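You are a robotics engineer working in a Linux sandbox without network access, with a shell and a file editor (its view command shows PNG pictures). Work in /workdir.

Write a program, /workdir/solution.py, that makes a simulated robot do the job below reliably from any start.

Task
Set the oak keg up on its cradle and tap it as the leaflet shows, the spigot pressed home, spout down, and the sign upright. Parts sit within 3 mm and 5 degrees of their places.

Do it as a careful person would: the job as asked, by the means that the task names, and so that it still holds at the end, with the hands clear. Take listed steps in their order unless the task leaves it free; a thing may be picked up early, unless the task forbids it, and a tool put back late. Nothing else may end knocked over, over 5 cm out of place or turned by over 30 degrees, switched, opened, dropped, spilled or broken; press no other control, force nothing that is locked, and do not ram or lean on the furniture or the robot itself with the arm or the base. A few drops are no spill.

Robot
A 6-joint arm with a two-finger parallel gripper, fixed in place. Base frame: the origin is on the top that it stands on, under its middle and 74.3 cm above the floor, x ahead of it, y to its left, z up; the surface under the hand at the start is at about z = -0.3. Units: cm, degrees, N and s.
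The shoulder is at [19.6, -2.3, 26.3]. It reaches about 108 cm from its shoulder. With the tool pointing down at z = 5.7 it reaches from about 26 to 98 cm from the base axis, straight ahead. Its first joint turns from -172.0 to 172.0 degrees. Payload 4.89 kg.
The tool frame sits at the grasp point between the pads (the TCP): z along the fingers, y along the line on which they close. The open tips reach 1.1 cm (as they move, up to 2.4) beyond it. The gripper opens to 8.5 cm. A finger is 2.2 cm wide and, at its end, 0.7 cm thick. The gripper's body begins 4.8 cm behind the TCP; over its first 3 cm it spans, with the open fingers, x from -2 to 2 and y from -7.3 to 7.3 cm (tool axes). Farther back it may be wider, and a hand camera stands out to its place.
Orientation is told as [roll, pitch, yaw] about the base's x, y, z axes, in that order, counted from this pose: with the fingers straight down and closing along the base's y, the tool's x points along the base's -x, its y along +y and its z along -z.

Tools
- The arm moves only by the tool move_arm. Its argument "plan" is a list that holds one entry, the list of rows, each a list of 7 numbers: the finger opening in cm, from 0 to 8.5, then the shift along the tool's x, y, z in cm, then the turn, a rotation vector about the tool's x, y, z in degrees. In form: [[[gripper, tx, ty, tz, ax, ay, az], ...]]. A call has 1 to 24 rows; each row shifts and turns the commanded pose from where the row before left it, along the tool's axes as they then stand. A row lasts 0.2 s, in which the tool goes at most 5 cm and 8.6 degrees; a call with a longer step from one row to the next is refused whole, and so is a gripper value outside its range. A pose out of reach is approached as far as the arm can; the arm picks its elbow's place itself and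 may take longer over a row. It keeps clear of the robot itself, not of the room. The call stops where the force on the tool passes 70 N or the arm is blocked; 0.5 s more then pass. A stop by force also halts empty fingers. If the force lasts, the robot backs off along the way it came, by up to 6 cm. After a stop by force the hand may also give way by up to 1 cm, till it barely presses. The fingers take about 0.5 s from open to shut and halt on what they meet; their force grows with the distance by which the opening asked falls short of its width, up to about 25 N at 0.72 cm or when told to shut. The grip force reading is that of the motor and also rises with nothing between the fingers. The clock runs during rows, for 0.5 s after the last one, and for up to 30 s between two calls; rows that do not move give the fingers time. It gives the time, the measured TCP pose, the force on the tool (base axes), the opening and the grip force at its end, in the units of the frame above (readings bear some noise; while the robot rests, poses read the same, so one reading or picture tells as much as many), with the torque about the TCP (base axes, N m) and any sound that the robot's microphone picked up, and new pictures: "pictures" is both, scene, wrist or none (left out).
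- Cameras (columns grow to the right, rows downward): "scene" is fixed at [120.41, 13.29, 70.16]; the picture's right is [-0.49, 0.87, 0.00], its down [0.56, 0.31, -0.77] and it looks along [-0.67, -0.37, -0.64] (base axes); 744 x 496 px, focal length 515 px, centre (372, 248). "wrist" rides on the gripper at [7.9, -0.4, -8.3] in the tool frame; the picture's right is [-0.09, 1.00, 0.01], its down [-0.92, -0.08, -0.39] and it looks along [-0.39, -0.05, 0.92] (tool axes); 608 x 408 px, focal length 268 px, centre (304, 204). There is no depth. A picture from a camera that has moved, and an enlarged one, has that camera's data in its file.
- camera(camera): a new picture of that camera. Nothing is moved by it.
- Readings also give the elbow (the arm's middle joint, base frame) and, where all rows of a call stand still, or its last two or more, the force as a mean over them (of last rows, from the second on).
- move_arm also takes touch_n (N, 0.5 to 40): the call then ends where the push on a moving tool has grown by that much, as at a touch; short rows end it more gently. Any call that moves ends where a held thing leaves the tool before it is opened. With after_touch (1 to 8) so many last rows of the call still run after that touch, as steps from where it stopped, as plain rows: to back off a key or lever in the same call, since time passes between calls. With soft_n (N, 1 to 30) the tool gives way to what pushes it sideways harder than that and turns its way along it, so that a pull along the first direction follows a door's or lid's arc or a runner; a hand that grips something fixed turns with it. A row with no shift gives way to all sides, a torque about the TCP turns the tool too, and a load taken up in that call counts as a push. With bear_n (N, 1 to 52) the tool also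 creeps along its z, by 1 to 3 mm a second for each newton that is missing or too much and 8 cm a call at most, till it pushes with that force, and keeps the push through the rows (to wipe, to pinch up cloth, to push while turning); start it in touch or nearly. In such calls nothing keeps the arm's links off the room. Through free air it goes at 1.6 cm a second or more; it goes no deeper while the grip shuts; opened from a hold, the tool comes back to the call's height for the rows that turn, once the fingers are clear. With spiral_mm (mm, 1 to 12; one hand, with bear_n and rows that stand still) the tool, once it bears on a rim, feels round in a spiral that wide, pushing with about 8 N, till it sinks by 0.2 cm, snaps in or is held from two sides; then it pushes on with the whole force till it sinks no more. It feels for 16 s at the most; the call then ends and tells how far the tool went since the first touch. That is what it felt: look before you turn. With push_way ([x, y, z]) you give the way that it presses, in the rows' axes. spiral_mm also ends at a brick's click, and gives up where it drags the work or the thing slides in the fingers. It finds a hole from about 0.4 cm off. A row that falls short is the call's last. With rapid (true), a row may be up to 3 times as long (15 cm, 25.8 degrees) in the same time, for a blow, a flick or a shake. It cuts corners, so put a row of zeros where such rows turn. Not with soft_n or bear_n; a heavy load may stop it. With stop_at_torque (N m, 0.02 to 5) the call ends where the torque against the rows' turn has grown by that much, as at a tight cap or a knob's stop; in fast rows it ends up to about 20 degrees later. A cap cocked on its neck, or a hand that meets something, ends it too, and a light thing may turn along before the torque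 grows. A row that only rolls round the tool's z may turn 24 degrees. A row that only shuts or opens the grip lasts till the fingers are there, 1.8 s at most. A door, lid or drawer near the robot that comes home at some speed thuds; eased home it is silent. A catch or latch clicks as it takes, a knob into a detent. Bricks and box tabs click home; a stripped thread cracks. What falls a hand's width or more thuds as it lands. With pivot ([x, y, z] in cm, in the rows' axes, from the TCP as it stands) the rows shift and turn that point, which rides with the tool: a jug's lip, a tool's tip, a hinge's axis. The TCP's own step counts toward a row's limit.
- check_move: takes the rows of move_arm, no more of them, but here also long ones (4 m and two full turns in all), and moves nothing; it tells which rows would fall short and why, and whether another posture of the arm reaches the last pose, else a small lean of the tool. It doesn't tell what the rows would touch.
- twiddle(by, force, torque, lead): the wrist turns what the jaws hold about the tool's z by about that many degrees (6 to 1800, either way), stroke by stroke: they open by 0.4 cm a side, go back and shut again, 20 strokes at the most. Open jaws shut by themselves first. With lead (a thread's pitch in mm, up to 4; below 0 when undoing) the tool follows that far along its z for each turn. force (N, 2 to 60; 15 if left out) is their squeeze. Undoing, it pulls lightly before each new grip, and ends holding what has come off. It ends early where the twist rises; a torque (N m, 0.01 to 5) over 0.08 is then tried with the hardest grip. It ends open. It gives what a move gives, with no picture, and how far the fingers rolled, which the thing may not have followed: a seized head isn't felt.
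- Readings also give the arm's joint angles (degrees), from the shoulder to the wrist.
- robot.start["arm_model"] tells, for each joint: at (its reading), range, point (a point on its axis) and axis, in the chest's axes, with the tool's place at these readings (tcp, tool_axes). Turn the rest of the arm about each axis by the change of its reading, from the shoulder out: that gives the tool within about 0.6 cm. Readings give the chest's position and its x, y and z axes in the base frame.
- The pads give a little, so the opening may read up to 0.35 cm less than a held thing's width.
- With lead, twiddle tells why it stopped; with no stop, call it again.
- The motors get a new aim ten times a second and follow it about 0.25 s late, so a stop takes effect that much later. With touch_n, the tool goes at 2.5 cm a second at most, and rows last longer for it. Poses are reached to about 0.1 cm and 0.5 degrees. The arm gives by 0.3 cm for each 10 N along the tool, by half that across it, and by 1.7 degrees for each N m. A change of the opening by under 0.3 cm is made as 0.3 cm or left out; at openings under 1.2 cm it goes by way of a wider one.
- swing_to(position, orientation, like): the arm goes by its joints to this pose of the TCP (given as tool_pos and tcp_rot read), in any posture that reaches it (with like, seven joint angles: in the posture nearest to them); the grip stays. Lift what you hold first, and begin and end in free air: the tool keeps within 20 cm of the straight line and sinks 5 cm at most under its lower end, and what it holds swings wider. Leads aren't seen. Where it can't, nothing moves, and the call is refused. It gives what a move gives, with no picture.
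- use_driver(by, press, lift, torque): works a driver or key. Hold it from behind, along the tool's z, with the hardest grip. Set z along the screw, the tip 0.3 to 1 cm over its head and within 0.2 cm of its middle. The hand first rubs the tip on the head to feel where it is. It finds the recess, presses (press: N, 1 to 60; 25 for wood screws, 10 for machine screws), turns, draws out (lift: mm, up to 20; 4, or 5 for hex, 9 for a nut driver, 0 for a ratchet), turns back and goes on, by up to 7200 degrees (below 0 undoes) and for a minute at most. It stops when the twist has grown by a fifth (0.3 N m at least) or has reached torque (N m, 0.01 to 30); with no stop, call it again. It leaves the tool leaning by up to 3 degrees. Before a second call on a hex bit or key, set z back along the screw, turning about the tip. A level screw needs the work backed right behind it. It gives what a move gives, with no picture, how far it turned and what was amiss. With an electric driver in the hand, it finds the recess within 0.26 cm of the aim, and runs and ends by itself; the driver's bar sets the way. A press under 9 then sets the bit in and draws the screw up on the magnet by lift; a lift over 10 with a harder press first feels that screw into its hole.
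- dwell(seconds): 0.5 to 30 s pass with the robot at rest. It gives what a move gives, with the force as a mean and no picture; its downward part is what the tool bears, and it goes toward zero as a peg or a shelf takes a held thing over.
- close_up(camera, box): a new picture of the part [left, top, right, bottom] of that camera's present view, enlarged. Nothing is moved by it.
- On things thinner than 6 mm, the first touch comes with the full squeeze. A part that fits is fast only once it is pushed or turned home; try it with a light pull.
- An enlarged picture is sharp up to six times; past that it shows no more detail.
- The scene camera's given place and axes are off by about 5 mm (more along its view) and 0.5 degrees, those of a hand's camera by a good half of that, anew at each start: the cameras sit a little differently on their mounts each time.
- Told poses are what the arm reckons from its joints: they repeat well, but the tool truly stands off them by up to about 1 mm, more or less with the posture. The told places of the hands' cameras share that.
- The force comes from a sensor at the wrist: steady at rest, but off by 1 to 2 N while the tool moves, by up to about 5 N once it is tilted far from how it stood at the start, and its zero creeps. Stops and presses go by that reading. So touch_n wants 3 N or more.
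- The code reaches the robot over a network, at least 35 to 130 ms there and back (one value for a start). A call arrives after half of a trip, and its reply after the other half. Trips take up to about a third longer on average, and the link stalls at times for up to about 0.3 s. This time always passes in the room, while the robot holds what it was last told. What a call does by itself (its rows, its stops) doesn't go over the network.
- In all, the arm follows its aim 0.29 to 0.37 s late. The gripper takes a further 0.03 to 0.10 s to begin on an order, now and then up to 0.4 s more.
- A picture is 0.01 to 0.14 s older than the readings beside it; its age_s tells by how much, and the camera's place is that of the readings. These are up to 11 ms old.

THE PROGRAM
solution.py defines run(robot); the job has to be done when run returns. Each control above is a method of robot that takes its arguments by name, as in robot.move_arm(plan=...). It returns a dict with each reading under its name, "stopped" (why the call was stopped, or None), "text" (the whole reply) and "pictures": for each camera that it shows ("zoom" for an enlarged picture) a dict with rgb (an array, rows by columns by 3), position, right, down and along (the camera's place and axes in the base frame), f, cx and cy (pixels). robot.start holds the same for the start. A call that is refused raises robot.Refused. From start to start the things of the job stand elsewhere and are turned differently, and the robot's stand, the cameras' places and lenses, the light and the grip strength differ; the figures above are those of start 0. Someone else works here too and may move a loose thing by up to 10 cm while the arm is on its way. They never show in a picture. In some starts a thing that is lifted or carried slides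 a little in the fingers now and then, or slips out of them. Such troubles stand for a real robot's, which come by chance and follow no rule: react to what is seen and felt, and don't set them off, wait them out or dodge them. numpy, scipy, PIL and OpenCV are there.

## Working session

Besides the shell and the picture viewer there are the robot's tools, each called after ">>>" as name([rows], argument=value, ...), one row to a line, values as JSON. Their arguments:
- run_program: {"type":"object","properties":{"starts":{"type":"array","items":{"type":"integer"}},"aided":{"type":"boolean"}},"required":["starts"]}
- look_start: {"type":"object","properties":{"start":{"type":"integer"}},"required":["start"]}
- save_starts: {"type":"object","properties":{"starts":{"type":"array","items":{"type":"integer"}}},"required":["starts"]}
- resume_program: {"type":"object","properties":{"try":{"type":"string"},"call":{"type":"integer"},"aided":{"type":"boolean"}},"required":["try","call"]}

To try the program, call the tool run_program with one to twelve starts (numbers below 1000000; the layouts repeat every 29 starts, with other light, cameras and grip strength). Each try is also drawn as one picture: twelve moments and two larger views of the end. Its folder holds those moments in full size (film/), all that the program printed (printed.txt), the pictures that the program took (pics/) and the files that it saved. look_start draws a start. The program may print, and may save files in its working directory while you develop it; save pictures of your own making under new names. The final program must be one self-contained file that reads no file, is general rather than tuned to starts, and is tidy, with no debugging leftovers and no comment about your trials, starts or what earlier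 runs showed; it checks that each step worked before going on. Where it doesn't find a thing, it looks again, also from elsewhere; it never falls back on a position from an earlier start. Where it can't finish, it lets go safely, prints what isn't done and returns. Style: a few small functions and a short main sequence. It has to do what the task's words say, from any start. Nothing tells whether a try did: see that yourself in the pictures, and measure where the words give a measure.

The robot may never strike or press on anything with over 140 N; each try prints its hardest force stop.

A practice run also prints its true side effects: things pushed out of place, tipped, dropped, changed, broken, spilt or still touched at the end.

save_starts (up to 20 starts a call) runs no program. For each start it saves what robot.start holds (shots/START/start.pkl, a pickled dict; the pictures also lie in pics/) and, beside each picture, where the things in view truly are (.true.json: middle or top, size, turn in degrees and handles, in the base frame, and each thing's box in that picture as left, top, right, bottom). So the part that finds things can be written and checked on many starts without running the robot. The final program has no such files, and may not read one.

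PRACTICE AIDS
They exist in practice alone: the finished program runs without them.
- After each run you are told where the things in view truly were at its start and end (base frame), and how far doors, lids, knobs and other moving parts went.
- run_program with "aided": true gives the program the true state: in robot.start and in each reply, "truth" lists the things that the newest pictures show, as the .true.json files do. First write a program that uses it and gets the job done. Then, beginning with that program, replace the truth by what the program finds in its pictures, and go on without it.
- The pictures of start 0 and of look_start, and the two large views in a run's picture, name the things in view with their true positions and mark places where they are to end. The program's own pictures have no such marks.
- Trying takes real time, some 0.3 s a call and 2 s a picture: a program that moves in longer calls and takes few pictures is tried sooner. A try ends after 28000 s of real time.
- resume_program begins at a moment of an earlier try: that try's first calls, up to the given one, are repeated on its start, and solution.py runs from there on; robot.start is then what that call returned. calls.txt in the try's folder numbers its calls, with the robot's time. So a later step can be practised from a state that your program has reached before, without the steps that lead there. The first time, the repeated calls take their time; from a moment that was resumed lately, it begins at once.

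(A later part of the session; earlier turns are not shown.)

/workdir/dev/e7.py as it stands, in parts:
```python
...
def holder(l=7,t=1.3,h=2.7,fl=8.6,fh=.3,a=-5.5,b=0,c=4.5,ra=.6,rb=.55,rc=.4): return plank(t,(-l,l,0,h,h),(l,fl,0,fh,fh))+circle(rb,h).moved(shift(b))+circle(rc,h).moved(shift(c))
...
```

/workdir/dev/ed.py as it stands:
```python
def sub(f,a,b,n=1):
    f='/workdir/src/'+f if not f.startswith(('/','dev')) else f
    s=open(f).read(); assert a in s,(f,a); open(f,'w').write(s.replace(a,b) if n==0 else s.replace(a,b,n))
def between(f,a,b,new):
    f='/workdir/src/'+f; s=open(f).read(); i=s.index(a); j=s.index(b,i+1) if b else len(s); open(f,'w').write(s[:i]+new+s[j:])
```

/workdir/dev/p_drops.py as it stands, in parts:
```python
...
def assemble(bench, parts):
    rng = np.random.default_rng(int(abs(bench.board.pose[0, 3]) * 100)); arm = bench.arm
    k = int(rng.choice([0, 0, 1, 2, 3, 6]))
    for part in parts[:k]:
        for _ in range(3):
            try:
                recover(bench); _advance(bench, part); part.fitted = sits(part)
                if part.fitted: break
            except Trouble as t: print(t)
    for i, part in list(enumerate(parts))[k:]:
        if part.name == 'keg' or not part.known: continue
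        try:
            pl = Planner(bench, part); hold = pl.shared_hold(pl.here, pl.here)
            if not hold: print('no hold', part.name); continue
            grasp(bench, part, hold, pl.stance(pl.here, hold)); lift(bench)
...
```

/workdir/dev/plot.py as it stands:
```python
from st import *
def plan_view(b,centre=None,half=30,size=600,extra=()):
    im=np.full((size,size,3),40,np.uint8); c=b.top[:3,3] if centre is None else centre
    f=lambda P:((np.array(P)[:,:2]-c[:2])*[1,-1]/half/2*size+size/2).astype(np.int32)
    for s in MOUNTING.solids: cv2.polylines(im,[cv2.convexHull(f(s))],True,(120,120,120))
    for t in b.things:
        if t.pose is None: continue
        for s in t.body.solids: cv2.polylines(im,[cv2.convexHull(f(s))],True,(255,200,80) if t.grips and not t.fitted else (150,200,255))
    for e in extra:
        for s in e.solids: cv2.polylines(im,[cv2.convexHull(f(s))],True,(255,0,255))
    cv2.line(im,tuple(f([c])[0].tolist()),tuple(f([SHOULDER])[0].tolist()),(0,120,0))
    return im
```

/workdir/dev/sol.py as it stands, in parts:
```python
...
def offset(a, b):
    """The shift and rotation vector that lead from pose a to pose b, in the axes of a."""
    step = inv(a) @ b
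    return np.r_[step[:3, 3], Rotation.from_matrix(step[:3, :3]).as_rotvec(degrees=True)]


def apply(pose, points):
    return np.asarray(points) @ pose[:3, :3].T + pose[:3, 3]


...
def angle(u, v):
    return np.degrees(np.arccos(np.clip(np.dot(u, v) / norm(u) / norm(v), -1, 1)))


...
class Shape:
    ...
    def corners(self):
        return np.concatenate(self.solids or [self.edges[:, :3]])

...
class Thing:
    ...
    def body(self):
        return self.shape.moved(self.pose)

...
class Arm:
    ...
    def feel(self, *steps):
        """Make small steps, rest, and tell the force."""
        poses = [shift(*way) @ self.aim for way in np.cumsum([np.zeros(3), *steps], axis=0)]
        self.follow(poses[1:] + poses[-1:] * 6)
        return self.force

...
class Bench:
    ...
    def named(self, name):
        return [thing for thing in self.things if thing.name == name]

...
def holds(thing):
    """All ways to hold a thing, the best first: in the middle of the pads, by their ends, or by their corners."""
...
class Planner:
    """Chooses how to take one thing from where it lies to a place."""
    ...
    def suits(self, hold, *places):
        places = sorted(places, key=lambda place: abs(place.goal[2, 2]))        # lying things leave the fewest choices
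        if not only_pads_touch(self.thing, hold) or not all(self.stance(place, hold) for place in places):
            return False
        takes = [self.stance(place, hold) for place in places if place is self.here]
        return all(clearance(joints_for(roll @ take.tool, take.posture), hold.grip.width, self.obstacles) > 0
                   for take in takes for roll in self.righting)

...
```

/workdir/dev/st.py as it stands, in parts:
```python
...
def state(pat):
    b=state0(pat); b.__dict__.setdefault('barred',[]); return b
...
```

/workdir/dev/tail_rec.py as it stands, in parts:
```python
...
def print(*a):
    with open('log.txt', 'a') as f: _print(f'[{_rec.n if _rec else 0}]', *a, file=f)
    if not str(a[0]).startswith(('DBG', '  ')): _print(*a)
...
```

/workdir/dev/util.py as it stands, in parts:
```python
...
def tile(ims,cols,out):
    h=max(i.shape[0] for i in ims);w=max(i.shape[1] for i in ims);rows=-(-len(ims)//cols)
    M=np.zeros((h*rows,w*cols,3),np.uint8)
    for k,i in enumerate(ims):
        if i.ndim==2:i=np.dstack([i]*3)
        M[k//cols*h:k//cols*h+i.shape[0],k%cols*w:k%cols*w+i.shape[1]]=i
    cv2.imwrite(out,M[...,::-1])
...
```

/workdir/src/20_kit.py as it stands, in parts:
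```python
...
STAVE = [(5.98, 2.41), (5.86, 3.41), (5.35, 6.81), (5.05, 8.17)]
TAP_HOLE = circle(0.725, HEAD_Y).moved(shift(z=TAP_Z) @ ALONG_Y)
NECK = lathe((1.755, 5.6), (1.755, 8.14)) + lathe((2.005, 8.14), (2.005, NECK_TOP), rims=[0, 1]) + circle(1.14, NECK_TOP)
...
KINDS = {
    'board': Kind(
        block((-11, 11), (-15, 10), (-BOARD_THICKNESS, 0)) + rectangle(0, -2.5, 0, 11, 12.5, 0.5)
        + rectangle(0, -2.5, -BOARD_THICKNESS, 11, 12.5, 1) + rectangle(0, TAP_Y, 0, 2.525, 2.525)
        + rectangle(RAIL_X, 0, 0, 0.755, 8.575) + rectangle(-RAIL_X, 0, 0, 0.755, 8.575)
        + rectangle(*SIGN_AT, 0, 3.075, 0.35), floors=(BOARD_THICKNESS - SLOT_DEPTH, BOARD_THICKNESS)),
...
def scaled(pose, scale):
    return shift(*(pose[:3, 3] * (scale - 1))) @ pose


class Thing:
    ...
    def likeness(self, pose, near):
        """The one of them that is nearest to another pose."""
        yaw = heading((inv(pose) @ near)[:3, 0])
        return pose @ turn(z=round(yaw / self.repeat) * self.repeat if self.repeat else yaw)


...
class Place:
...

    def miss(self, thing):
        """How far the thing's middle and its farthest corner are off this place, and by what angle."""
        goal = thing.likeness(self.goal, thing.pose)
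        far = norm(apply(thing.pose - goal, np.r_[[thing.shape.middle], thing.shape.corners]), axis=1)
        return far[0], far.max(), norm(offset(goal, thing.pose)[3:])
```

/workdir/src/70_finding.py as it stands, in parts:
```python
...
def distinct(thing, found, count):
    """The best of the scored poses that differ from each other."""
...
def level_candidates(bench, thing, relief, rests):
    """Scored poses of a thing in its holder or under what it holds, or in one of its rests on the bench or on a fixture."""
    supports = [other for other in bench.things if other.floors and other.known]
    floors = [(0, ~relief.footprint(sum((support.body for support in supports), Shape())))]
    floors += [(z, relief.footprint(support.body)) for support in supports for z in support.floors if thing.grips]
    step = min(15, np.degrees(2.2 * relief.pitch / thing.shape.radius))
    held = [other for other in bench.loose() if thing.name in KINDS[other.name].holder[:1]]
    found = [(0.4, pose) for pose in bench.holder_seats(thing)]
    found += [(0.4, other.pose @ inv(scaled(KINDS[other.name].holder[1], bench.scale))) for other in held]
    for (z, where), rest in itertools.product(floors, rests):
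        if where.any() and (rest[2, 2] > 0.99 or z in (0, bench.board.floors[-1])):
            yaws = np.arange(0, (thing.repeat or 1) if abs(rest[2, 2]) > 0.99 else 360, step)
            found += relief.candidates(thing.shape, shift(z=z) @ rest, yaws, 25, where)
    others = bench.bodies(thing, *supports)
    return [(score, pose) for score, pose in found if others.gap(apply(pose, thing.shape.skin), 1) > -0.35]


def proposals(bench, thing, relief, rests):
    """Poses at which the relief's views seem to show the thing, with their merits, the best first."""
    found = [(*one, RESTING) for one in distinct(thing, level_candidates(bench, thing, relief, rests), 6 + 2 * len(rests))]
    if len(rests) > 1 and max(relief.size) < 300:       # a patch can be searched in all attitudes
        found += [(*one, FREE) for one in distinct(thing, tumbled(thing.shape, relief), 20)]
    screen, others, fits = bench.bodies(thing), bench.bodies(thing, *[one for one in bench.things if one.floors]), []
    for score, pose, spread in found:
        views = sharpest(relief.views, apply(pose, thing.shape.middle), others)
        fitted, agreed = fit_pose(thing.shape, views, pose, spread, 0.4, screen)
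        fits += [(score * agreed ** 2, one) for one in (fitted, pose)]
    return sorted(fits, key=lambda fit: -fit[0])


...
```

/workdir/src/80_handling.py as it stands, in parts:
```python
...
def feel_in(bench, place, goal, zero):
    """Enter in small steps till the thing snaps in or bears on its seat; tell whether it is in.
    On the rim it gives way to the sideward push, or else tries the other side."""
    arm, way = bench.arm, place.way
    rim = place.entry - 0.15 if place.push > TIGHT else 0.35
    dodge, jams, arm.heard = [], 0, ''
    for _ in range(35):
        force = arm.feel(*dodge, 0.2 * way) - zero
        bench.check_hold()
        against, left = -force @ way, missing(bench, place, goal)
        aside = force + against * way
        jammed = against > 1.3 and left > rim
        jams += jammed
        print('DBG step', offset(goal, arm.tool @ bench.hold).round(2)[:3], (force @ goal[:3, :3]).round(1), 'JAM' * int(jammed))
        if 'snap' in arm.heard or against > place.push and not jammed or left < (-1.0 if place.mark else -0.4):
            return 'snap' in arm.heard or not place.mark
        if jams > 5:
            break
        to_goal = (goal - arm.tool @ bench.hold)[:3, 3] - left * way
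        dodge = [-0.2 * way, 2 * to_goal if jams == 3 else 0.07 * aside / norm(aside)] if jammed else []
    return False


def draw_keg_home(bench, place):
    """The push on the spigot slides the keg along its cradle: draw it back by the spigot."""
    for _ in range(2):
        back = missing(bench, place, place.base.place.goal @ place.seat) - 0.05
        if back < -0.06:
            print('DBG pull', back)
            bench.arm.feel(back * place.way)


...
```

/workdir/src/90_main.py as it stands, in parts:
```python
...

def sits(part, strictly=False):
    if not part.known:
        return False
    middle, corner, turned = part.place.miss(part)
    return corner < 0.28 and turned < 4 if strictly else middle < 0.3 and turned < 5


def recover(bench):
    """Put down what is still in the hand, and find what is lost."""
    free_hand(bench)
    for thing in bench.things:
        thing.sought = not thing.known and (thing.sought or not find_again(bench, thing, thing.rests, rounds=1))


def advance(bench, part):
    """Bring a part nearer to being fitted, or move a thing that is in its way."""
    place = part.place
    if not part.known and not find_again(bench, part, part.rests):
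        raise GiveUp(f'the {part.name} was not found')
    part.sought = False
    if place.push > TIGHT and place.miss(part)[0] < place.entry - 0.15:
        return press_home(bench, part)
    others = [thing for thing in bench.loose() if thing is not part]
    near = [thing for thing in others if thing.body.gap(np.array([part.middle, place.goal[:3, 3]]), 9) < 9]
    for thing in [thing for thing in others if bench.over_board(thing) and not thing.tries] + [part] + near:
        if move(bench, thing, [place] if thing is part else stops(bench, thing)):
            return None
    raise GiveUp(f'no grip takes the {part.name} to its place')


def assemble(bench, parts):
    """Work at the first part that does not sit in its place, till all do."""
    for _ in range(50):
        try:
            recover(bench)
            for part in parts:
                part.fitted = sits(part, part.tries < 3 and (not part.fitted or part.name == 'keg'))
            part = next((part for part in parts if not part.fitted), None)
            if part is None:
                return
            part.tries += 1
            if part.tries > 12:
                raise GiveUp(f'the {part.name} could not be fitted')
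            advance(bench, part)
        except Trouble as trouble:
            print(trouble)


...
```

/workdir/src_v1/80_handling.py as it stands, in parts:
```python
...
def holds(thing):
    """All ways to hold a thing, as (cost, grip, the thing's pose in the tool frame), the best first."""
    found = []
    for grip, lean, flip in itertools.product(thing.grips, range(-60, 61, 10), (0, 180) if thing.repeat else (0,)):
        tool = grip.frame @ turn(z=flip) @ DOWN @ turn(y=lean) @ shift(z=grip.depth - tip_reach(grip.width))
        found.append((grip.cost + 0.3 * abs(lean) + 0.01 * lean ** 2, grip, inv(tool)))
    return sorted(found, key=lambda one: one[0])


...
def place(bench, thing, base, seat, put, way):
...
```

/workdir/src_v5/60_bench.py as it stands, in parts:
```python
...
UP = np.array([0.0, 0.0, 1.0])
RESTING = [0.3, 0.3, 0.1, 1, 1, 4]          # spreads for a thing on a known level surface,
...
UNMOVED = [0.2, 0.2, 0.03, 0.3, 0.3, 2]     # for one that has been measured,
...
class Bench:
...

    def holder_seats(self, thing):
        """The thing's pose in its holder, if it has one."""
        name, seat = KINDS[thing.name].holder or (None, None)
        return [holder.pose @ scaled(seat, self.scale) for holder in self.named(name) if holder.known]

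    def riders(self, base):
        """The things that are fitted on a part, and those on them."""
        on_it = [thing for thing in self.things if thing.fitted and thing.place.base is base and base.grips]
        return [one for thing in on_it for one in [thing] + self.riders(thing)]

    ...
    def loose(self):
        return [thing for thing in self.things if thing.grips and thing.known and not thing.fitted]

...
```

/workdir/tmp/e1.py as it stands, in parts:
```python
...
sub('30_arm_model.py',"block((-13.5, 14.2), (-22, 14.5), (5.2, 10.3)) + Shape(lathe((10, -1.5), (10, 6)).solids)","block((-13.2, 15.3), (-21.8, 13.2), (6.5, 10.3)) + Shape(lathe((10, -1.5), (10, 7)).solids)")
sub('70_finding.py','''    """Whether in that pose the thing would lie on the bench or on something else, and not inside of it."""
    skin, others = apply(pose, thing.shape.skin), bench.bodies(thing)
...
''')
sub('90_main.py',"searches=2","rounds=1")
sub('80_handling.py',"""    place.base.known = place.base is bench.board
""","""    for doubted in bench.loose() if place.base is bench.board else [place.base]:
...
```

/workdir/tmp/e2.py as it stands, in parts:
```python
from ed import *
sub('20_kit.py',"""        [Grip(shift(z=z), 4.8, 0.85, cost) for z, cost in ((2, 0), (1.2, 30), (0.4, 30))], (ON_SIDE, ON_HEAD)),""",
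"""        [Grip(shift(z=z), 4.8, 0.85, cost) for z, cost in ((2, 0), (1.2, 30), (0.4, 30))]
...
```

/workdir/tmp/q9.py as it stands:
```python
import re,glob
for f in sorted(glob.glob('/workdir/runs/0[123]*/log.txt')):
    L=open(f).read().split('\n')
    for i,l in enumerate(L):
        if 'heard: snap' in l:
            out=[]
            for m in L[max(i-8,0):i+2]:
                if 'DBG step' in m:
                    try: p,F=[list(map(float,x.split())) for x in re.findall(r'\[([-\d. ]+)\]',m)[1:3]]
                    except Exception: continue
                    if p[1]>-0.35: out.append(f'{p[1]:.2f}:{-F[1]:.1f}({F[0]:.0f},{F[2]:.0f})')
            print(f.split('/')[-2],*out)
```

```bash
cd /workdir && grep -n "\.miss(" src/*.py dev/tail_rec.py dev/p_*.py | cut -c1-170; cat > tmp/e3.py <<'E'
from ed import *
between('20_kit.py','    def miss(self, thing):',None,'''    def miss(self, thing):
        """How far the thing is short of this place or, where it can slide, off along it; how far in all; by what angle."""
        goal = thing.likeness(self.goal, thing.pose)
        off = apply(goal - thing.pose, thing.shape.middle)
        return off @ self.way if self.push else abs(off @ goal[:3, 1]), norm(off), norm(offset(goal, thing.pose)[3:])


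''')
between('90_main.py','def sits(','def recover(','''def sits(part):
    """Whether a part is in its place. Its seat holds it there, so once it has been seen home only a clear miss counts."""
    settled = part.fitted and part.name != 'keg'
    limits = (0.4, 0.55, 6) if settled else (0.22, 0.4, 4) if part.tries < 3 else (0.3, 0.5, 5)
    return part.known and np.less(part.place.miss(part), limits).all()


''')
sub('90_main.py',"sits(part, part.tries < 3 and (not part.fitted or part.name == 'keg'))","sits(part)")
sub('90_main.py',"place.miss(part)[0] < place.entry - 0.15","place.miss(part)[1] < place.entry - 0.15")
sub('70_finding.py','''    """Scored poses of a thing in its holder or under what it holds, or in one of its rests on the bench or on a fixture."""''','''    """Scored poses of a thing in one of its rests, on the bench or on a fixture."""''')
between('70_finding.py',"    held = [other for other in bench.loose() if thing.name in","    for (z, where), rest in","    found = []\n")
sub('70_finding.py','''    found = [(*one, RESTING) for one in distinct(thing, level_candidates(bench, thing, relief, rests), 6 + 2 * len(rests))]
''','''    found = [(0.6, pose, UNMOVED) for pose in bench.holder_seats(thing)]
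    found += [(*one, RESTING) for one in distinct(thing, level_candidates(bench, thing, relief, rests), 6 + 2 * len(rests))]
''')
between('60_bench.py','    def holder_seats(','    def riders(','''    def holder_seats(self, thing):
        """The thing's pose in its holder, or that of a holder under the thing that comes in it."""
        pairs = [(one, holder, scaled(KINDS[one.name].holder[1], self.scale))
                 for one in self.things for holder in self.things if holder.name in KINDS[one.name].holder[:1]]
        return ([holder.pose @ seat for one, holder, seat in pairs if one is thing and holder.known]
                + [one.pose @ inv(seat) for one, holder, seat in pairs if holder is thing and one.known])

''')
sub('80_handling.py',"""    dodge, jams, arm.heard = [], 0, ''
    for _ in range(35):
        force = arm.feel(*dodge, 0.2 * way) - zero
""","""    dodge, step, jams, arm.heard = [], 0.2 * way, 0, ''
    for _ in range(35):
        force = arm.feel(*dodge, step) - zero
""")
sub('80_handling.py',"left < (-1.0 if place.mark else -0.4)","left < (-1.2 if place.mark else -0.4)")
sub('80_handling.py',""" if jammed else []
    return False
""",""" if jammed else []
        step = 0.2 * (way - KEG_DIP * UP * (place.mark is not None and left < 0))
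    return False
""")
sub('80_handling.py',"bench.arm.feel(back * place.way)","bench.arm.feel(back * place.way + KEG_DIP * max(-back - 0.2, 0) * UP)")
sub('20_kit.py',"TAP_HOLE = ","KEG_DIP = 0.33          # how far the keg's front sinks for each cm that it slides back on its saddles\nTAP_HOLE = ")
E
./P tmp/e3.py; sed -i 's/if v\[0\]>0.15 or/if v[1]>0.2 or/' S; ./build.sh; ./P dev/bench_survey.py 036_start4 036_start10
```

```text
src/90_main.py:29:    middle, corner, turned = part.place.miss(part)
src/90_main.py:46:    if place.push > TIGHT and place.miss(part)[0] < place.entry - 0.15:
src/90_main.py:104:    for part in bench.things: part.place and part.known and print('DBG final', part.name, np.round(part.place.miss(part), 2), part.known)
dev/tail_rec.py:57:    print('DBG ====', part.name, part.known and np.round(part.place.miss(part), 2))
dev/p_kegs.py:19:                if home.miss(keg)[1] < 0.7: break
036_start4 rac.35/.07 rai.38/.09 rai.35/.10 sad.36/.10 sad.34/.06 sta.46/.03 spi.36/.07 sig.38/.09 dis.57/.03 bun.59/.01 peg.53/.03 han.22/.09
036_start10 rac.23/.05 rai.25/.09 rai.22/.06 sad.25/.06 sad.24/.06 sta.23/.08 spi.26/.04 sig.20/.25! dis.37/.02 bun.36/.01 peg.31/.02 han.20/.04
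```

>>> run_program(starts=[10,13,16,17,18,19], aided=true)

```text
start 10: the program ran to its end; ended at 970 s after 658 calls; force stops 0; side effects: none; picture: runs/037_start10/film.png
truly, at the start (base frame, cm): cradle rail middle [98.5, -7.7, 1.6], turned 5.0 degrees; cradle saddle middle [61.8, -39.4, 2.3], turned 91.0 degrees; cradle rail middle [78.0, -35.7, 1.6], turned -34.0 degrees; cradle saddle middle [106.0, -25.1, 2.3], turned 66.0 degrees; small oak keg middle [40.2, 7.9, 7.3], turned -41.0 degrees; spigot handle middle [87.1, -10.2, 1.6], turned 39.0 degrees; wooden bung middle [30.0, 17.9, 0.9], turned -124.0 degrees; vent peg middle [68.4, 2.3, 1.3], turned -78.0 degrees; copper drip dish middle [38.0, -13.0, 0.8], turned -98.0 degrees; chalk sign middle [95.0, -25.7, 2.7], turned -41.0 degrees; wooden spigot middle [81.2, -8.4, 2.7], turned -41.0 degrees; keg leaflet middle [74.1, 19.2, 12.5], turned -46.0 degrees
truly, at the end (base frame, cm): cradle rail middle [63.0, -10.4, 2.3], turned 49.0 degrees; cradle saddle middle [62.6, -4.4, 4.1], turned -41.0 degrees; cradle rail middle [56.6, -4.9, 2.3], turned 49.0 degrees; cradle saddle middle [57.0, -10.9, 4.1], turned -41.0 degrees; small oak keg middle [59.8, -7.6, 11.0], turned -41.0 degrees; spigot handle middle [53.0, -15.7, 8.9], turned -40.0 degrees; wooden bung middle [59.9, -7.7, 18.1], turned -35.0 degrees; vent peg middle [60.0, -7.7, 19.4], turned 103.0 degrees; copper drip dish middle [53.0, -15.5, 1.6], turned 153.0 degrees; chalk sign middle [56.9, -20.8, 3.0], turned 139.0 degrees; wooden spigot middle [54.4, -14.0, 6.7], turned -41.0 degrees
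The keg is set up and tapped.
real 814 s, robot 680 s, cpu 97

start 13: the program ran to its end; ended at 1175 s after 779 calls; force stops 0; side effects: none; picture: runs/037_start13/film.png
truly, at the start (base frame, cm): cradle rail middle [33.8, -39.5, 1.1], turned -135.0 degrees; cradle saddle middle [23.9, -21.5, 1.8], turned -155.0 degrees; cradle rail middle [59.9, -6.2, 1.1], turned -130.0 degrees; cradle saddle middle [31.7, -8.3, 1.8], turned -12.0 degrees; small oak keg middle [68.0, 18.2, 6.8], turned -141.0 degrees; spigot handle middle [20.9, -3.3, 1.2], turned 30.0 degrees; wooden bung middle [81.2, 13.6, 0.5], turned -160.0 degrees; vent peg middle [12.8, -24.4, 0.9], turned -76.0 degrees; copper drip dish middle [80.4, 32.1, 0.4], turned 94.0 degrees; chalk sign middle [25.2, -29.8, 2.2], turned -141.0 degrees; wooden spigot middle [44.6, -19.4, 2.2], turned -141.0 degrees; keg leaflet middle [67.6, -19.7, 12.5], turned -143.0 degrees
truly, at the end (base frame, cm): cradle rail middle [52.5, 4.3, 1.9], turned -51.0 degrees; cradle saddle middle [46.6, 5.0, 3.7], turned -141.0 degrees; cradle rail middle [46.0, -1.0, 1.9], turned -51.0 degrees; cradle saddle middle [51.9, -1.6, 3.7], turned 39.0 degrees; small oak keg middle [49.3, 1.6, 10.5], turned -141.0 degrees; spigot handle middle [42.6, 9.8, 8.4], turned -141.0 degrees; wooden bung middle [49.3, 1.6, 17.6], turned 60.0 degrees; vent peg middle [49.4, 1.6, 18.9], turned -79.0 degrees; copper drip dish middle [42.7, 9.8, 1.1], turned -133.0 degrees; chalk sign middle [36.7, 6.8, 2.6], turned -141.0 degrees; wooden spigot middle [44.0, 8.2, 6.2], turned -141.0 degrees
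the peg is not where it was
the peg did not go in
the peg did not go in
The keg is set up and tapped.
real 1000 s, robot 861 s, cpu 102

start 16: the program ran to its end; ended at 1015 s after 692 calls; force stops 0; side effects: none; picture: runs/037_start16/film.png
truly, at the start (base frame, cm): cradle rail middle [35.7, 12.4, 1.0], turned 63.0 degrees; cradle saddle middle [46.3, 0.1, 1.7], turned -176.0 degrees; cradle rail middle [24.3, -23.1, 1.0], turned 51.0 degrees; cradle saddle middle [46.3, -34.2, 1.7], turned 155.0 degrees; small oak keg middle [75.0, 32.5, 6.7], turned -134.0 degrees; spigot handle middle [42.4, -21.5, 1.1], turned 103.0 degrees; wooden bung middle [99.9, 45.2, 0.3], turned -115.0 degrees; vent peg middle [61.7, 1.0, 0.7], turned 86.0 degrees; copper drip dish middle [85.5, 44.0, 0.2], turned 126.0 degrees; chalk sign middle [37.8, -19.9, 2.1], turned -134.0 degrees; wooden spigot middle [56.0, -7.3, 2.1], turned -134.0 degrees; keg leaflet middle [77.8, -4.9, 12.0], turned -133.0 degrees
truly, at the end (base frame, cm): cradle rail middle [61.3, 17.0, 1.8], turned -44.0 degrees; cradle saddle middle [55.3, 17.0, 3.6], turned 46.0 degrees; cradle rail middle [55.3, 10.9, 1.8], turned -45.0 degrees; cradle saddle middle [61.4, 10.9, 3.6], turned 46.0 degrees; small oak keg middle [58.4, 13.9, 10.5], turned -135.0 degrees; spigot handle middle [50.8, 21.3, 8.4], turned -135.0 degrees; wooden bung middle [58.3, 14.0, 17.6], turned -135.0 degrees; vent peg middle [58.4, 14.0, 19.0], turned -67.0 degrees; copper drip dish middle [50.7, 21.4, 1.0], turned -120.0 degrees; chalk sign middle [45.1, 17.8, 2.5], turned 45.0 degrees; wooden spigot middle [52.3, 19.9, 6.2], turned -135.0 degrees
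the handle did not go in
The keg is set up and tapped.
real 821 s, robot 693 s, cpu 90

start 17: the program ran to its end; ended at 966 s after 668 calls; force stops 0; side effects: none; picture: runs/037_start17/film.png
truly, at the start (base frame, cm): cradle rail middle [24.5, -86.8, 1.7], turned -84.0 degrees; cradle saddle middle [29.6, -75.6, 2.4], turned -102.0 degrees; cradle rail middle [2.4, -61.1, 1.7], turned -15.0 degrees; cradle saddle middle [49.1, -87.8, 2.4], turned 62.0 degrees; small oak keg middle [30.0, -26.5, 7.4], turned -95.0 degrees; spigot handle middle [27.4, -97.5, 1.7], turned -116.0 degrees; wooden bung middle [10.8, -47.5, 1.0], turned 111.0 degrees; vent peg middle [24.0, -72.9, 1.4], turned 134.0 degrees; copper drip dish middle [42.3, -17.7, 0.9], turned -64.0 degrees; chalk sign middle [34.8, -90.7, 2.8], turned -95.0 degrees; wooden spigot middle [40.7, -69.4, 2.8], turned -95.0 degrees; keg leaflet middle [60.0, -54.8, 12.6], turned -104.0 degrees
truly, at the end (base frame, cm): cradle rail middle [29.3, -47.3, 2.4], turned -5.0 degrees; cradle saddle middle [33.2, -51.9, 4.2], turned -95.0 degrees; cradle rail middle [28.6, -55.8, 2.4], turned -5.0 degrees; cradle saddle middle [24.7, -51.2, 4.2], turned -95.0 degrees; small oak keg middle [29.0, -51.6, 11.1], turned -95.0 degrees; spigot handle middle [18.4, -50.7, 9.0], turned -94.0 degrees; wooden bung middle [29.0, -51.6, 18.2], turned -106.0 degrees; vent peg middle [29.0, -51.7, 19.5], turned -28.0 degrees; copper drip dish middle [18.5, -50.7, 1.7], turned 123.0 degrees; chalk sign middle [16.4, -56.9, 3.1], turned 85.0 degrees; wooden spigot middle [20.5, -50.9, 6.8], turned -95.0 degrees
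the fingers did not get the bung
The keg is set up and tapped.
real 806 s, robot 671 s, cpu 94

start 18: the program ran to its end; ended at 1044 s after 668 calls; force stops 0; side effects: none; picture: runs/037_start18/film.png
truly, at the start (base frame, cm): cradle rail middle [16.5, -61.9, 1.8], turned -157.0 degrees; cradle saddle middle [36.6, -18.2, 2.5], turned 160.0 degrees; cradle rail middle [23.6, -36.4, 1.8], turned 97.0 degrees; cradle saddle middle [12.5, -31.0, 2.5], turned -12.0 degrees; small oak keg middle [68.6, -40.8, 7.7], turned 174.0 degrees; spigot handle middle [-2.4, -30.3, 1.9], turned 109.0 degrees; wooden bung middle [60.4, -29.2, 1.1], turned 168.0 degrees; vent peg middle [16.8, -19.7, 1.5], turned -114.0 degrees; copper drip dish middle [83.2, -21.6, 1.0], turned -54.0 degrees; chalk sign middle [4.4, -44.1, 2.9], turned 174.0 degrees; wooden spigot middle [25.7, -50.7, 2.9], turned 174.0 degrees; keg leaflet middle [55.3, -62.9, 12.4], turned 176.0 degrees
truly, at the end (base frame, cm): cradle rail middle [39.3, -38.8, 2.6], turned -96.0 degrees; cradle saddle middle [44.2, -34.9, 4.5], turned -6.0 degrees; cradle rail middle [48.0, -39.7, 2.6], turned 84.0 degrees; cradle saddle middle [43.2, -43.7, 4.5], turned 174.0 degrees; small oak keg middle [43.7, -39.3, 11.5], turned 174.0 degrees; spigot handle middle [44.9, -28.4, 9.4], turned -6.0 degrees; wooden bung middle [43.7, -39.4, 18.9], turned 132.0 degrees; vent peg middle [43.7, -39.4, 20.2], turned 114.0 degrees; copper drip dish middle [44.8, -28.3, 1.8], turned -142.0 degrees; chalk sign middle [38.3, -26.1, 3.3], turned -7.0 degrees; wooden spigot middle [44.7, -30.6, 7.1], turned 174.0 degrees
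there is no way to the handle
there is no way to the handle
The keg is set up and tapped.
real 836 s, robot 686 s, cpu 105

start 19: the program ran to its end; ended at 865 s after 603 calls; force stops 0; side effects: none; picture: runs/037_start19/film.png
truly, at the start (base frame, cm): cradle rail middle [28.6, -33.4, 1.8], turned -100.0 degrees; cradle saddle middle [6.2, -56.3, 2.5], turned 16.0 degrees; cradle rail middle [25.1, -26.9, 1.8], turned -111.0 degrees; cradle saddle middle [22.2, -59.3, 2.5], turned -79.0 degrees; small oak keg middle [73.0, -35.4, 7.5], turned 176.0 degrees; spigot handle middle [9.7, -32.9, 1.9], turned -148.0 degrees; wooden bung middle [73.4, -50.4, 1.2], turned -108.0 degrees; vent peg middle [34.4, -18.4, 1.5], turned 39.0 degrees; copper drip dish middle [84.0, -25.3, 1.1], turned 100.0 degrees; chalk sign middle [8.9, -41.1, 2.9], turned 176.0 degrees; wooden spigot middle [30.2, -46.7, 2.9], turned 176.0 degrees
truly, at the end (base frame, cm): cradle rail middle [52.2, -34.9, 2.5], turned -94.0 degrees; cradle saddle middle [48.3, -30.4, 4.3], turned -4.0 degrees; cradle saddle middle [47.7, -38.9, 4.3], turned 176.0 degrees; small oak keg middle [48.0, -34.7, 11.2], turned 176.0 degrees; spigot handle middle [48.8, -24.1, 9.1], turned -4.0 degrees; wooden bung middle [48.1, -34.7, 18.3], turned 42.0 degrees; vent peg middle [48.2, -34.7, 19.6], turned 40.0 degrees; copper drip dish middle [48.7, -24.2, 1.8], turned -59.0 degrees; chalk sign middle [4.8, -45.6, 0.2], turned 148.0 degrees; wooden spigot middle [48.6, -26.3, 6.9], turned 176.0 degrees
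the sign has slipped out
no grip takes the sign to its place
Not fitted: sign
real 748 s, robot 621 s, cpu 88
```

```bash
cd /workdir && ./S 037 | cut -c1-330; W=150 ./L 037_start19 | awk -F'[][]' '$2>=560' | grep -v "register\|neighbour\|final"
```

```text
## 037_start10
keg.84 o.01 rac.85 rai.89 rai.91 sad.92 sad.94 sta.84 spi.94 sig.87 dis.93 o.80 bun.94 peg.91 han.95 | hold min 0.6
164:rail[-0.78 37.63 83.33] 196:rail[-0.79 35.65 44.75] spiral 230:saddle[-1.96 35.1 48.69] 265:saddle[-1.97 51.02 73.04] 295:saddle[-1.97 30.28 0.14] 326:dish[-0.8 15.14 0.29] spiral 362:keg[0.86 25.29 1.5] 394:spigot[-21.53 27.64 3.35] J <snap> pull -0.54 pull -0.13 442:handle[-7.43 35.3 78.87] J 494:bung[-17.11 42.88 0.75] 54
  658 The keg is set up and tapped. 
  658 real 814 s, robot 680 s, cpu 97
## 037_start13
keg.85 o.70 rac.88 rai.9 rai.88 sad.94 sad.93 sta.84 spi.94 sig.89 dis.93 o.80 bun.95 peg.92 han.92 | hold min 0.63
163:rail[-0.77 47.64 83.97] spiral 197:rail[-0.77 14.81 78.91] 229:saddle[-1.95 21.38 51.55] spiral 265:saddle[-2. 34.78 14.61] 297:dish[-0.82 44.04 0.16] 331:keg[1. 25.37 1.5] 363:spigot[-21.77 27.83 3.09] J J J J <snap> pull -0.84 pull -0.19 417:handle[-7.08 26.38 9.39] 472:bung[-17.15 38.23 0.99] 519:peg[-17.64 48.41 1.31] 
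  524 the peg is not where it was 532:peg[-17.63 48.38 1.03] J J J J J J 
  565 the peg did not go in 595:peg[-18.47 49.23 0.7] J J J J J J 
  629 the peg did not go in 660:peg[-18.63 49.34 1.17] J J J 719:sign[-0.54 38.53 0.25] spiral 
  779 The keg is set up and tapped. 
  779 real 1000 s, robot 861 s, cpu 102
## 037_start16
keg.82 o.27 rac.91 rai.88 rai.92 sad.92 sad.92 sta.82 spi.94 sig.87 dis.91 o.58 bun.94 peg.93 han.95 | hold min 0.71
167:rail[-0.82 25.89 72.67] 199:rail[-0.81 46.11 84.45] spiral 234:saddle[-2.02 47.68 70.38] 269:saddle[-2. 19.17 41.09] 303:dish[-0.85 41.58 0.41] 335:keg[1.14 25.38 1.58] 367:spigot[-21.81 27.86 3.23] J <snap> pull -0.27 412:handle[-7.38 44.42 57.03] J J J J J J 
  445 the handle did not go in 475:handle[-7.17 26.17 0.22] J 525:bung[-17.33 54.93 0.72] 576:peg[-18.21 22.59 0.2] J J 633:sign[-0.5 38.61 0.24] 
  692 The keg is set up and tapped. 
  692 real 821 s, robot 693 s, cpu 90
## 037_start17
keg.84 o.01 rac.89 rai.88 rai.87 sad.89 sad.87 sta.84 spi.96 sig.89 dis.93 o.80 bun.93 peg.91 han.95 bun.93 | hold min 0.71
164:rail[-0.77 39.81 79.43] spiral 200:rail[-0.72 26.66 9.73] 232:saddle[-1.96 24.16 7.7] 263:saddle[-1.95 44.06 23.1] 297:dish[-0.8 40.81 0.16] 331:keg[0.91 25.3 1.51] 362:spigot[-21.69 27.77 3.08] <snap> pull -0.34 pull -0.10 409:handle[-7.26 48.16 20.92] 461:bung[-17.2 25.37 0.17] 
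  470 the fingers did not get the bung 502:bung[-17.17 30.83 0.67] 551:peg[-18. 28.3 0.15] J 608:sign[-0.52 38.57 0.12] final handle [0.09 0.09 2.77] True 
  668 The keg is set up and tapped. 
  668 real 806 s, robot 671 s, cpu 94
## 037_start18
keg.86 o.70 rac.92 rai.88 rai.88 sad.94 sad.92 sta.82 spi.94 sig.9 dis.96 o.80 bun.94 peg.87 han.93 | hold min 0.73
162:rail[-0.84 24.65 13.12] spiral 196:rail[-0.84 32.54 60.59] spiral 230:saddle[-2.01 33.21 6.21] 263:saddle[-2.04 18.39 14.29] 297:dish[-0.87 39.05 0.33] 330:keg[1.05 25.37 1.55] 362:spigot[-21.89 27.92 3.29] <snap> pull -0.53 pull -0.13 411:handle[-7.59 47.95 64.36] 
  419 there is no way to the handle 419:handle[-7.59 47.95 64.36] 
  423 there is no way to the handle 423:handle[-7.59 47.95 64.36] 460:handle[-7.26 28.95 89.82] 508:bung[-17.72 26.34 0.15] 556:peg[-18.58 38.26 0.46] 609:sign[-0.53 38.52 0.18] final keg [0.14 0.21 0.24] True 
  668 The keg is set up and tapped. 
  668 real 836 s, robot 686 s, cpu 105
## 037_start19
keg.86 o.70 rac.92 rai.92 rai.85 sad.93 sad.92 sta.83 spi.94 sig.89 dis.94 o.80 bun.81 peg.94 han.94 sig.9 | hold min 0.67
162:rail[-0.8 23.6 6.24] 193:rail[-0.78 20.06 17.06] 224:saddle[-2.01 32.72 74.91] 256:saddle[-1.98 49.49 20.03] 290:dish[-0.84 35.39 0.02] 322:keg[0.98 25.37 1.37] 354:spigot[-21.68 27.77 3.37] J <snap> pull -0.92 pull -0.13 405:handle[-7.51 40.72 35.95] J 455:bung[-17.13 34.44 1.32] 503:peg[-18.01 27.83 0.14] 557:sign[-0.54 38
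  569 STOP stopped in row 4: the held thing left the tool; the commanded pos 
  569 the sign has slipped out 601:sign[-3.23 44.47 93.86] 
  601 no grip takes the sign to its place final sign [-3.23 44.47 93.86] True 
  603 Not fitted: sign 
  603 real 748 s, robot 621 s, cpu 88
[562] before sign [-0.13 -0.1 0.01 -0.01 0.04 -0.74] 0.84 lean 10 cost 19 0
[564] grip 0.56 0.56 [0.1 0.44 0.25] None
[567] hold [-0.07 -0.02 0.15 -0.62 0.47 0.] 0.74 0.82 0.77
[569] STOP stopped in row 4: the held thing left the tool; the commanded pose is now the measured one
[569] the sign has slipped out
[578] seen sign [0.08 0.03 -0.03 -1.3 0.37 0.15] 0.28
[601] found sign [12] 0.9 [4.75 -45.61 0.01] 90.3
[601] ==== sign [-3.23 44.47 93.86]
[601] no grip takes the sign to its place
[603] Not fitted: sign
[603] real 748 s, robot 621 s, cpu 88
```

```bash
cd /workdir && sed -i "s/and float(w\[3\]\[1:\])<2/and float(w[4])<2/" S; ./P tmp/q9.py | tail -6; W=150 ./L 037_start13 | awk -F'[][]' '$2>=519 && $2<=719' | grep -v "register\|neighbour\|final\|also" | grep -v "step.*\] $" ; cat > tmp/q7.py <<'E'
from plot import *
from util import tile
ims=[]
for f,nm in(('037_start19/state_601_sign.pkl','sign'),):
    b=state(f); t=b.named(nm)[0]; P=Planner(b,t)
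    ok=[h for h in holds(t) if P.suits(h,P.here)]
    print(len(ok),len(holds(t)), apply(inv(b.top),t.middle), (inv(b.top)@t.pose)[:3,2],t.body.corners[:,2]-b.level)
    ims.append(plan_view(b,t.middle,25))
tile(ims,2,'/workdir/tmp/a.png')
E
./P tmp/q7.py
```

```text
037_start10 -0.14:1.8(1,0) 0.02:2.8(1,-0) 0.22:4.8(1,0)
037_start13 -0.09:0.5(0,0) 0.04:0.7(0,-0) 0.21:3.4(1,2) 0.34:4.4(1,2) 0.62:3.9(1,3) 0.78:5.1(0,2)
037_start16 -0.22:-0.6(0,0) -0.15:1.9(-0,1) 0.12:1.4(0,-0)
037_start17 -0.31:0.2(0,-1) -0.14:2.5(-0,-0) 0.07:2.6(0,-0) 0.23:2.9(-0,-0)
037_start18 -0.25:0.5(0,0) -0.00:3.7(0,0) 0.15:3.0(-0,-0) 0.37:5.2(-0,1)
037_start19 -0.34:0.6(1,-0) -0.17:0.2(0,-0) 0.05:2.6(0,-0) 0.23:3.1(0,-0) 0.38:4.2(2,2) 0.59:4.4(1,2) 0.82:4.8(1,2)
[519] seen bung [-0.01 -0.04 0.24 -0.09 -1.02 -0.11] 0.92
[519] inspected bung [-0.07 -0.06 0.14 -0.42 -0.89 -0.]
[519] ==== peg [-17.64 48.41 1.31]
[524] before peg [-0.02 0.01 0. -0. -0. -0.] 0.39 lean 10 cost 19 31
[524] the peg is not where it was
[532] seen peg [-0.03 0.03 0. 0.1 0.29 0.11] 0.91
[532] ==== peg [-17.63 48.38 1.03]
[538] before peg [-0.06 -0.16 0. -0.7 0.54 -0.04] 0.87 lean 10 cost 19 37
[540] grip 1.29 1.31 [-0.54 0.05 1.11] None
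[546] hold [0.01 0.02 0.01 0.18 -0.52 0.] 0.8 0.71 0.8
[553] hold [-0. -0.01 0.03 -0.14 0.17 -0.] 0.82 0.79 0.81
[553] base [0.08 0.04 0.05 -0. -0.01 -0.] 0.86
[554] over [0.02 0.07 2.09 0.05 0.33 -0.] [-0.8 0.1 0.8]
[556] hold [-0. -0.01 0.01 0.06 0.21 -0.] 0.8 0.78 0.81
[556] base [0.07 0.02 0.06 -0.01 -0.01 -0.] 0.82
[557] over [0.03 0.06 1.75 0.02 -0.15 -0.01] [0.1 -0.1 0.4]
[559] step [0. 0.06 1.4] [0.7 -0.1 3.1] JAM
[560] step [0.02 0.05 1.39] [-0.1 1.5 2.8] JAM
[561] step [0.03 0.06 1.39] [-0.1 -0.2 2.9] JAM
[562] step [0.07 -0.01 1.4] [1. 1.3 2.5] JAM
[563] step [0.07 -0.01 1.4] [0.7 0.8 2.5] JAM
[564] step [0.1 0.01 1.39] [-0.6 -0.9 1.6] JAM
[565] the peg did not go in
[572] hold [0.03 0.02 -0.04 0.16 -0.45 0.] 0.83 0.79 0.84
[572] base [0. 0. 0. 0. 0. -0.] 0.0
[573] over [0.08 -0.02 0.65 0.04 -0.02 -0.02] [-0.8 0.2 0.5]
[575] hold [0. -0.01 -0.01 -0.06 0.12 -0.] 0.82 0.77 0.82
[575] base [0. 0. 0. 0. 0. -0.] 0.0
[576] over [0.04 -0.02 0.24 -0.02 0.1 0.] [-0.4 0.1 -0.1]
[577] down [0.04 -0.02 -0.03 -0.02 0.1 0.] [-0.2 0.4 0.1]
[586] seen peg [-0.16 0.02 -0.02 -0. -0.32 0.02] 0.93
[586] inspected peg [-0.12 -0. -0.05 -0.02 -0.22 -0.]
[595] seen bung [0.04 0.03 0.03 -0.11 0.25 -0.07] 0.93
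[595] ==== peg [-18.47 49.23 0.7]
[600] before peg [0.11 -0.03 0. 0.04 -0.46 -0.02] 0.84 lean 0 cost 15 0
[602] grip 1.33 1.31 [0.92 0.15 0.36] None
[608] hold [0.06 0. 0.03 -0.53 -0.28 -0.] 0.69 0.73 0.78
[615] hold [-0.04 -0.01 0.03 0.07 0.14 -0.] 0.71 0.74 0.7
[615] base [0.1 0.06 0.04 -0.01 -0.01 0.] 0.81
[616] over [0. -0.01 2.23 0.18 0.15 0.1] [-0.3 0.1 -0.4]
[618] hold [-0.03 -0.02 0.01 0.06 -0.12 -0.] 0.74 0.73 0.74
[618] base [0.12 0.04 0.02 0. 0.02 -0.] 0.77
[620] over [0.05 -0.03 1.83 -0.17 0.01 0.] [0.4 -0.6 0.3]
[623] step [0. -0.03 1.41] [-1.3 -0.5 3.] JAM
[624] step [-0.01 -0.05 1.39] [0.9 0.2 3.1] JAM
[625] step [-0. -0.04 1.39] [-0.3 0.3 3.4] JAM
[626] step [-0.01 0.01 1.37] [-0.1 -2.3 2.6] JAM
[627] step [-0.01 0.01 1.37] [-0.3 -0.8 3.1] JAM
[628] step [-0.01 -0.06 1.36] [-0.5 1.1 3.] JAM
[629] the peg did not go in
[636] hold [0.01 -0. -0.02 0.27 -0.07 0.] 0.82 0.76 0.81
[636] base [0. 0. 0. 0. 0. -0.] 0.0
[637] over [0.01 0.06 0.71 0.05 -0.21 0.] [-0.3 -1. 0.5]
[639] hold [0.04 -0. -0.04 -0.04 -0.1 0.] 0.8 0.75 0.81
[639] base [0. 0. 0. 0. 0. -0.] 0.0
[641] over [-0.06 -0.01 0.28 -0.19 0.19 0.] [0.7 -0.5 0.3]
[642] down [-0.07 -0. -0.08 -0.19 0.19 0.] [-0.5 0.1 0.7]
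[651] seen peg [-0.12 0.05 0.02 0.27 -0.75 -0.02] 0.93
[651] inspected peg [-0.19 0.04 -0.06 0.08 -0.56 0.]
[660] seen bung [-0.05 -0.01 -0.02 0.19 -0.27 0.12] 0.92
[660] ==== peg [-18.63 49.34 1.17]
[665] before peg [0.09 0.01 0. 0.07 -0.42 -0.03] 0.85 lean 1 cost 30 0
[667] grip 1.29 1.31 [0.07 0.03 -0.02] None
[673] hold [0. -0.01 0. -0.71 -0.52 0.] 0.8 0.73 0.78
[680] hold [-0. -0. 0.04 0.11 -0.05 -0.] 0.77 0.76 0.78
[680] base [0.08 0.09 0.05 0. -0. 0.] 0.84
[681] over [-0.04 -0.06 2.26 0.04 -0.15 0.] [0.3 0.2 0.4]
[683] hold [-0. 0.02 -0.01 0.04 -0.02 -0.] 0.8 0.73 0.8
[683] base [0.08 0.11 0.04 -0.01 0.01 -0.] 0.82
[685] over [0.02 0.03 1.8 0.09 -0.19 0.] [0.2 -0.3 0.5]
[688] step [-0.02 0.03 1.35] [1. 1.1 3.7] JAM
[689] step [-0.01 0.04 1.35] [-0.2 -0.2 2.8] JAM
[690] step [-0. 0.04 1.35] [0.7 0.7 3.3] JAM
[719] seen peg [-0.06 -0.02 0.28 0.04 0.05 0.] 0.88
[719] inspected peg [-0.02 -0.06 0.01 -0.45 -0.19 -0.]
[719] ==== sign [-0.54 38.53 0.25]
0 1764 [42.284 14.036  0.098] [ 0.477  0.879 -0.006] [-0.153  0.41  -0.184  0.378 -0.183  0.38  -0.214  0.348]
```

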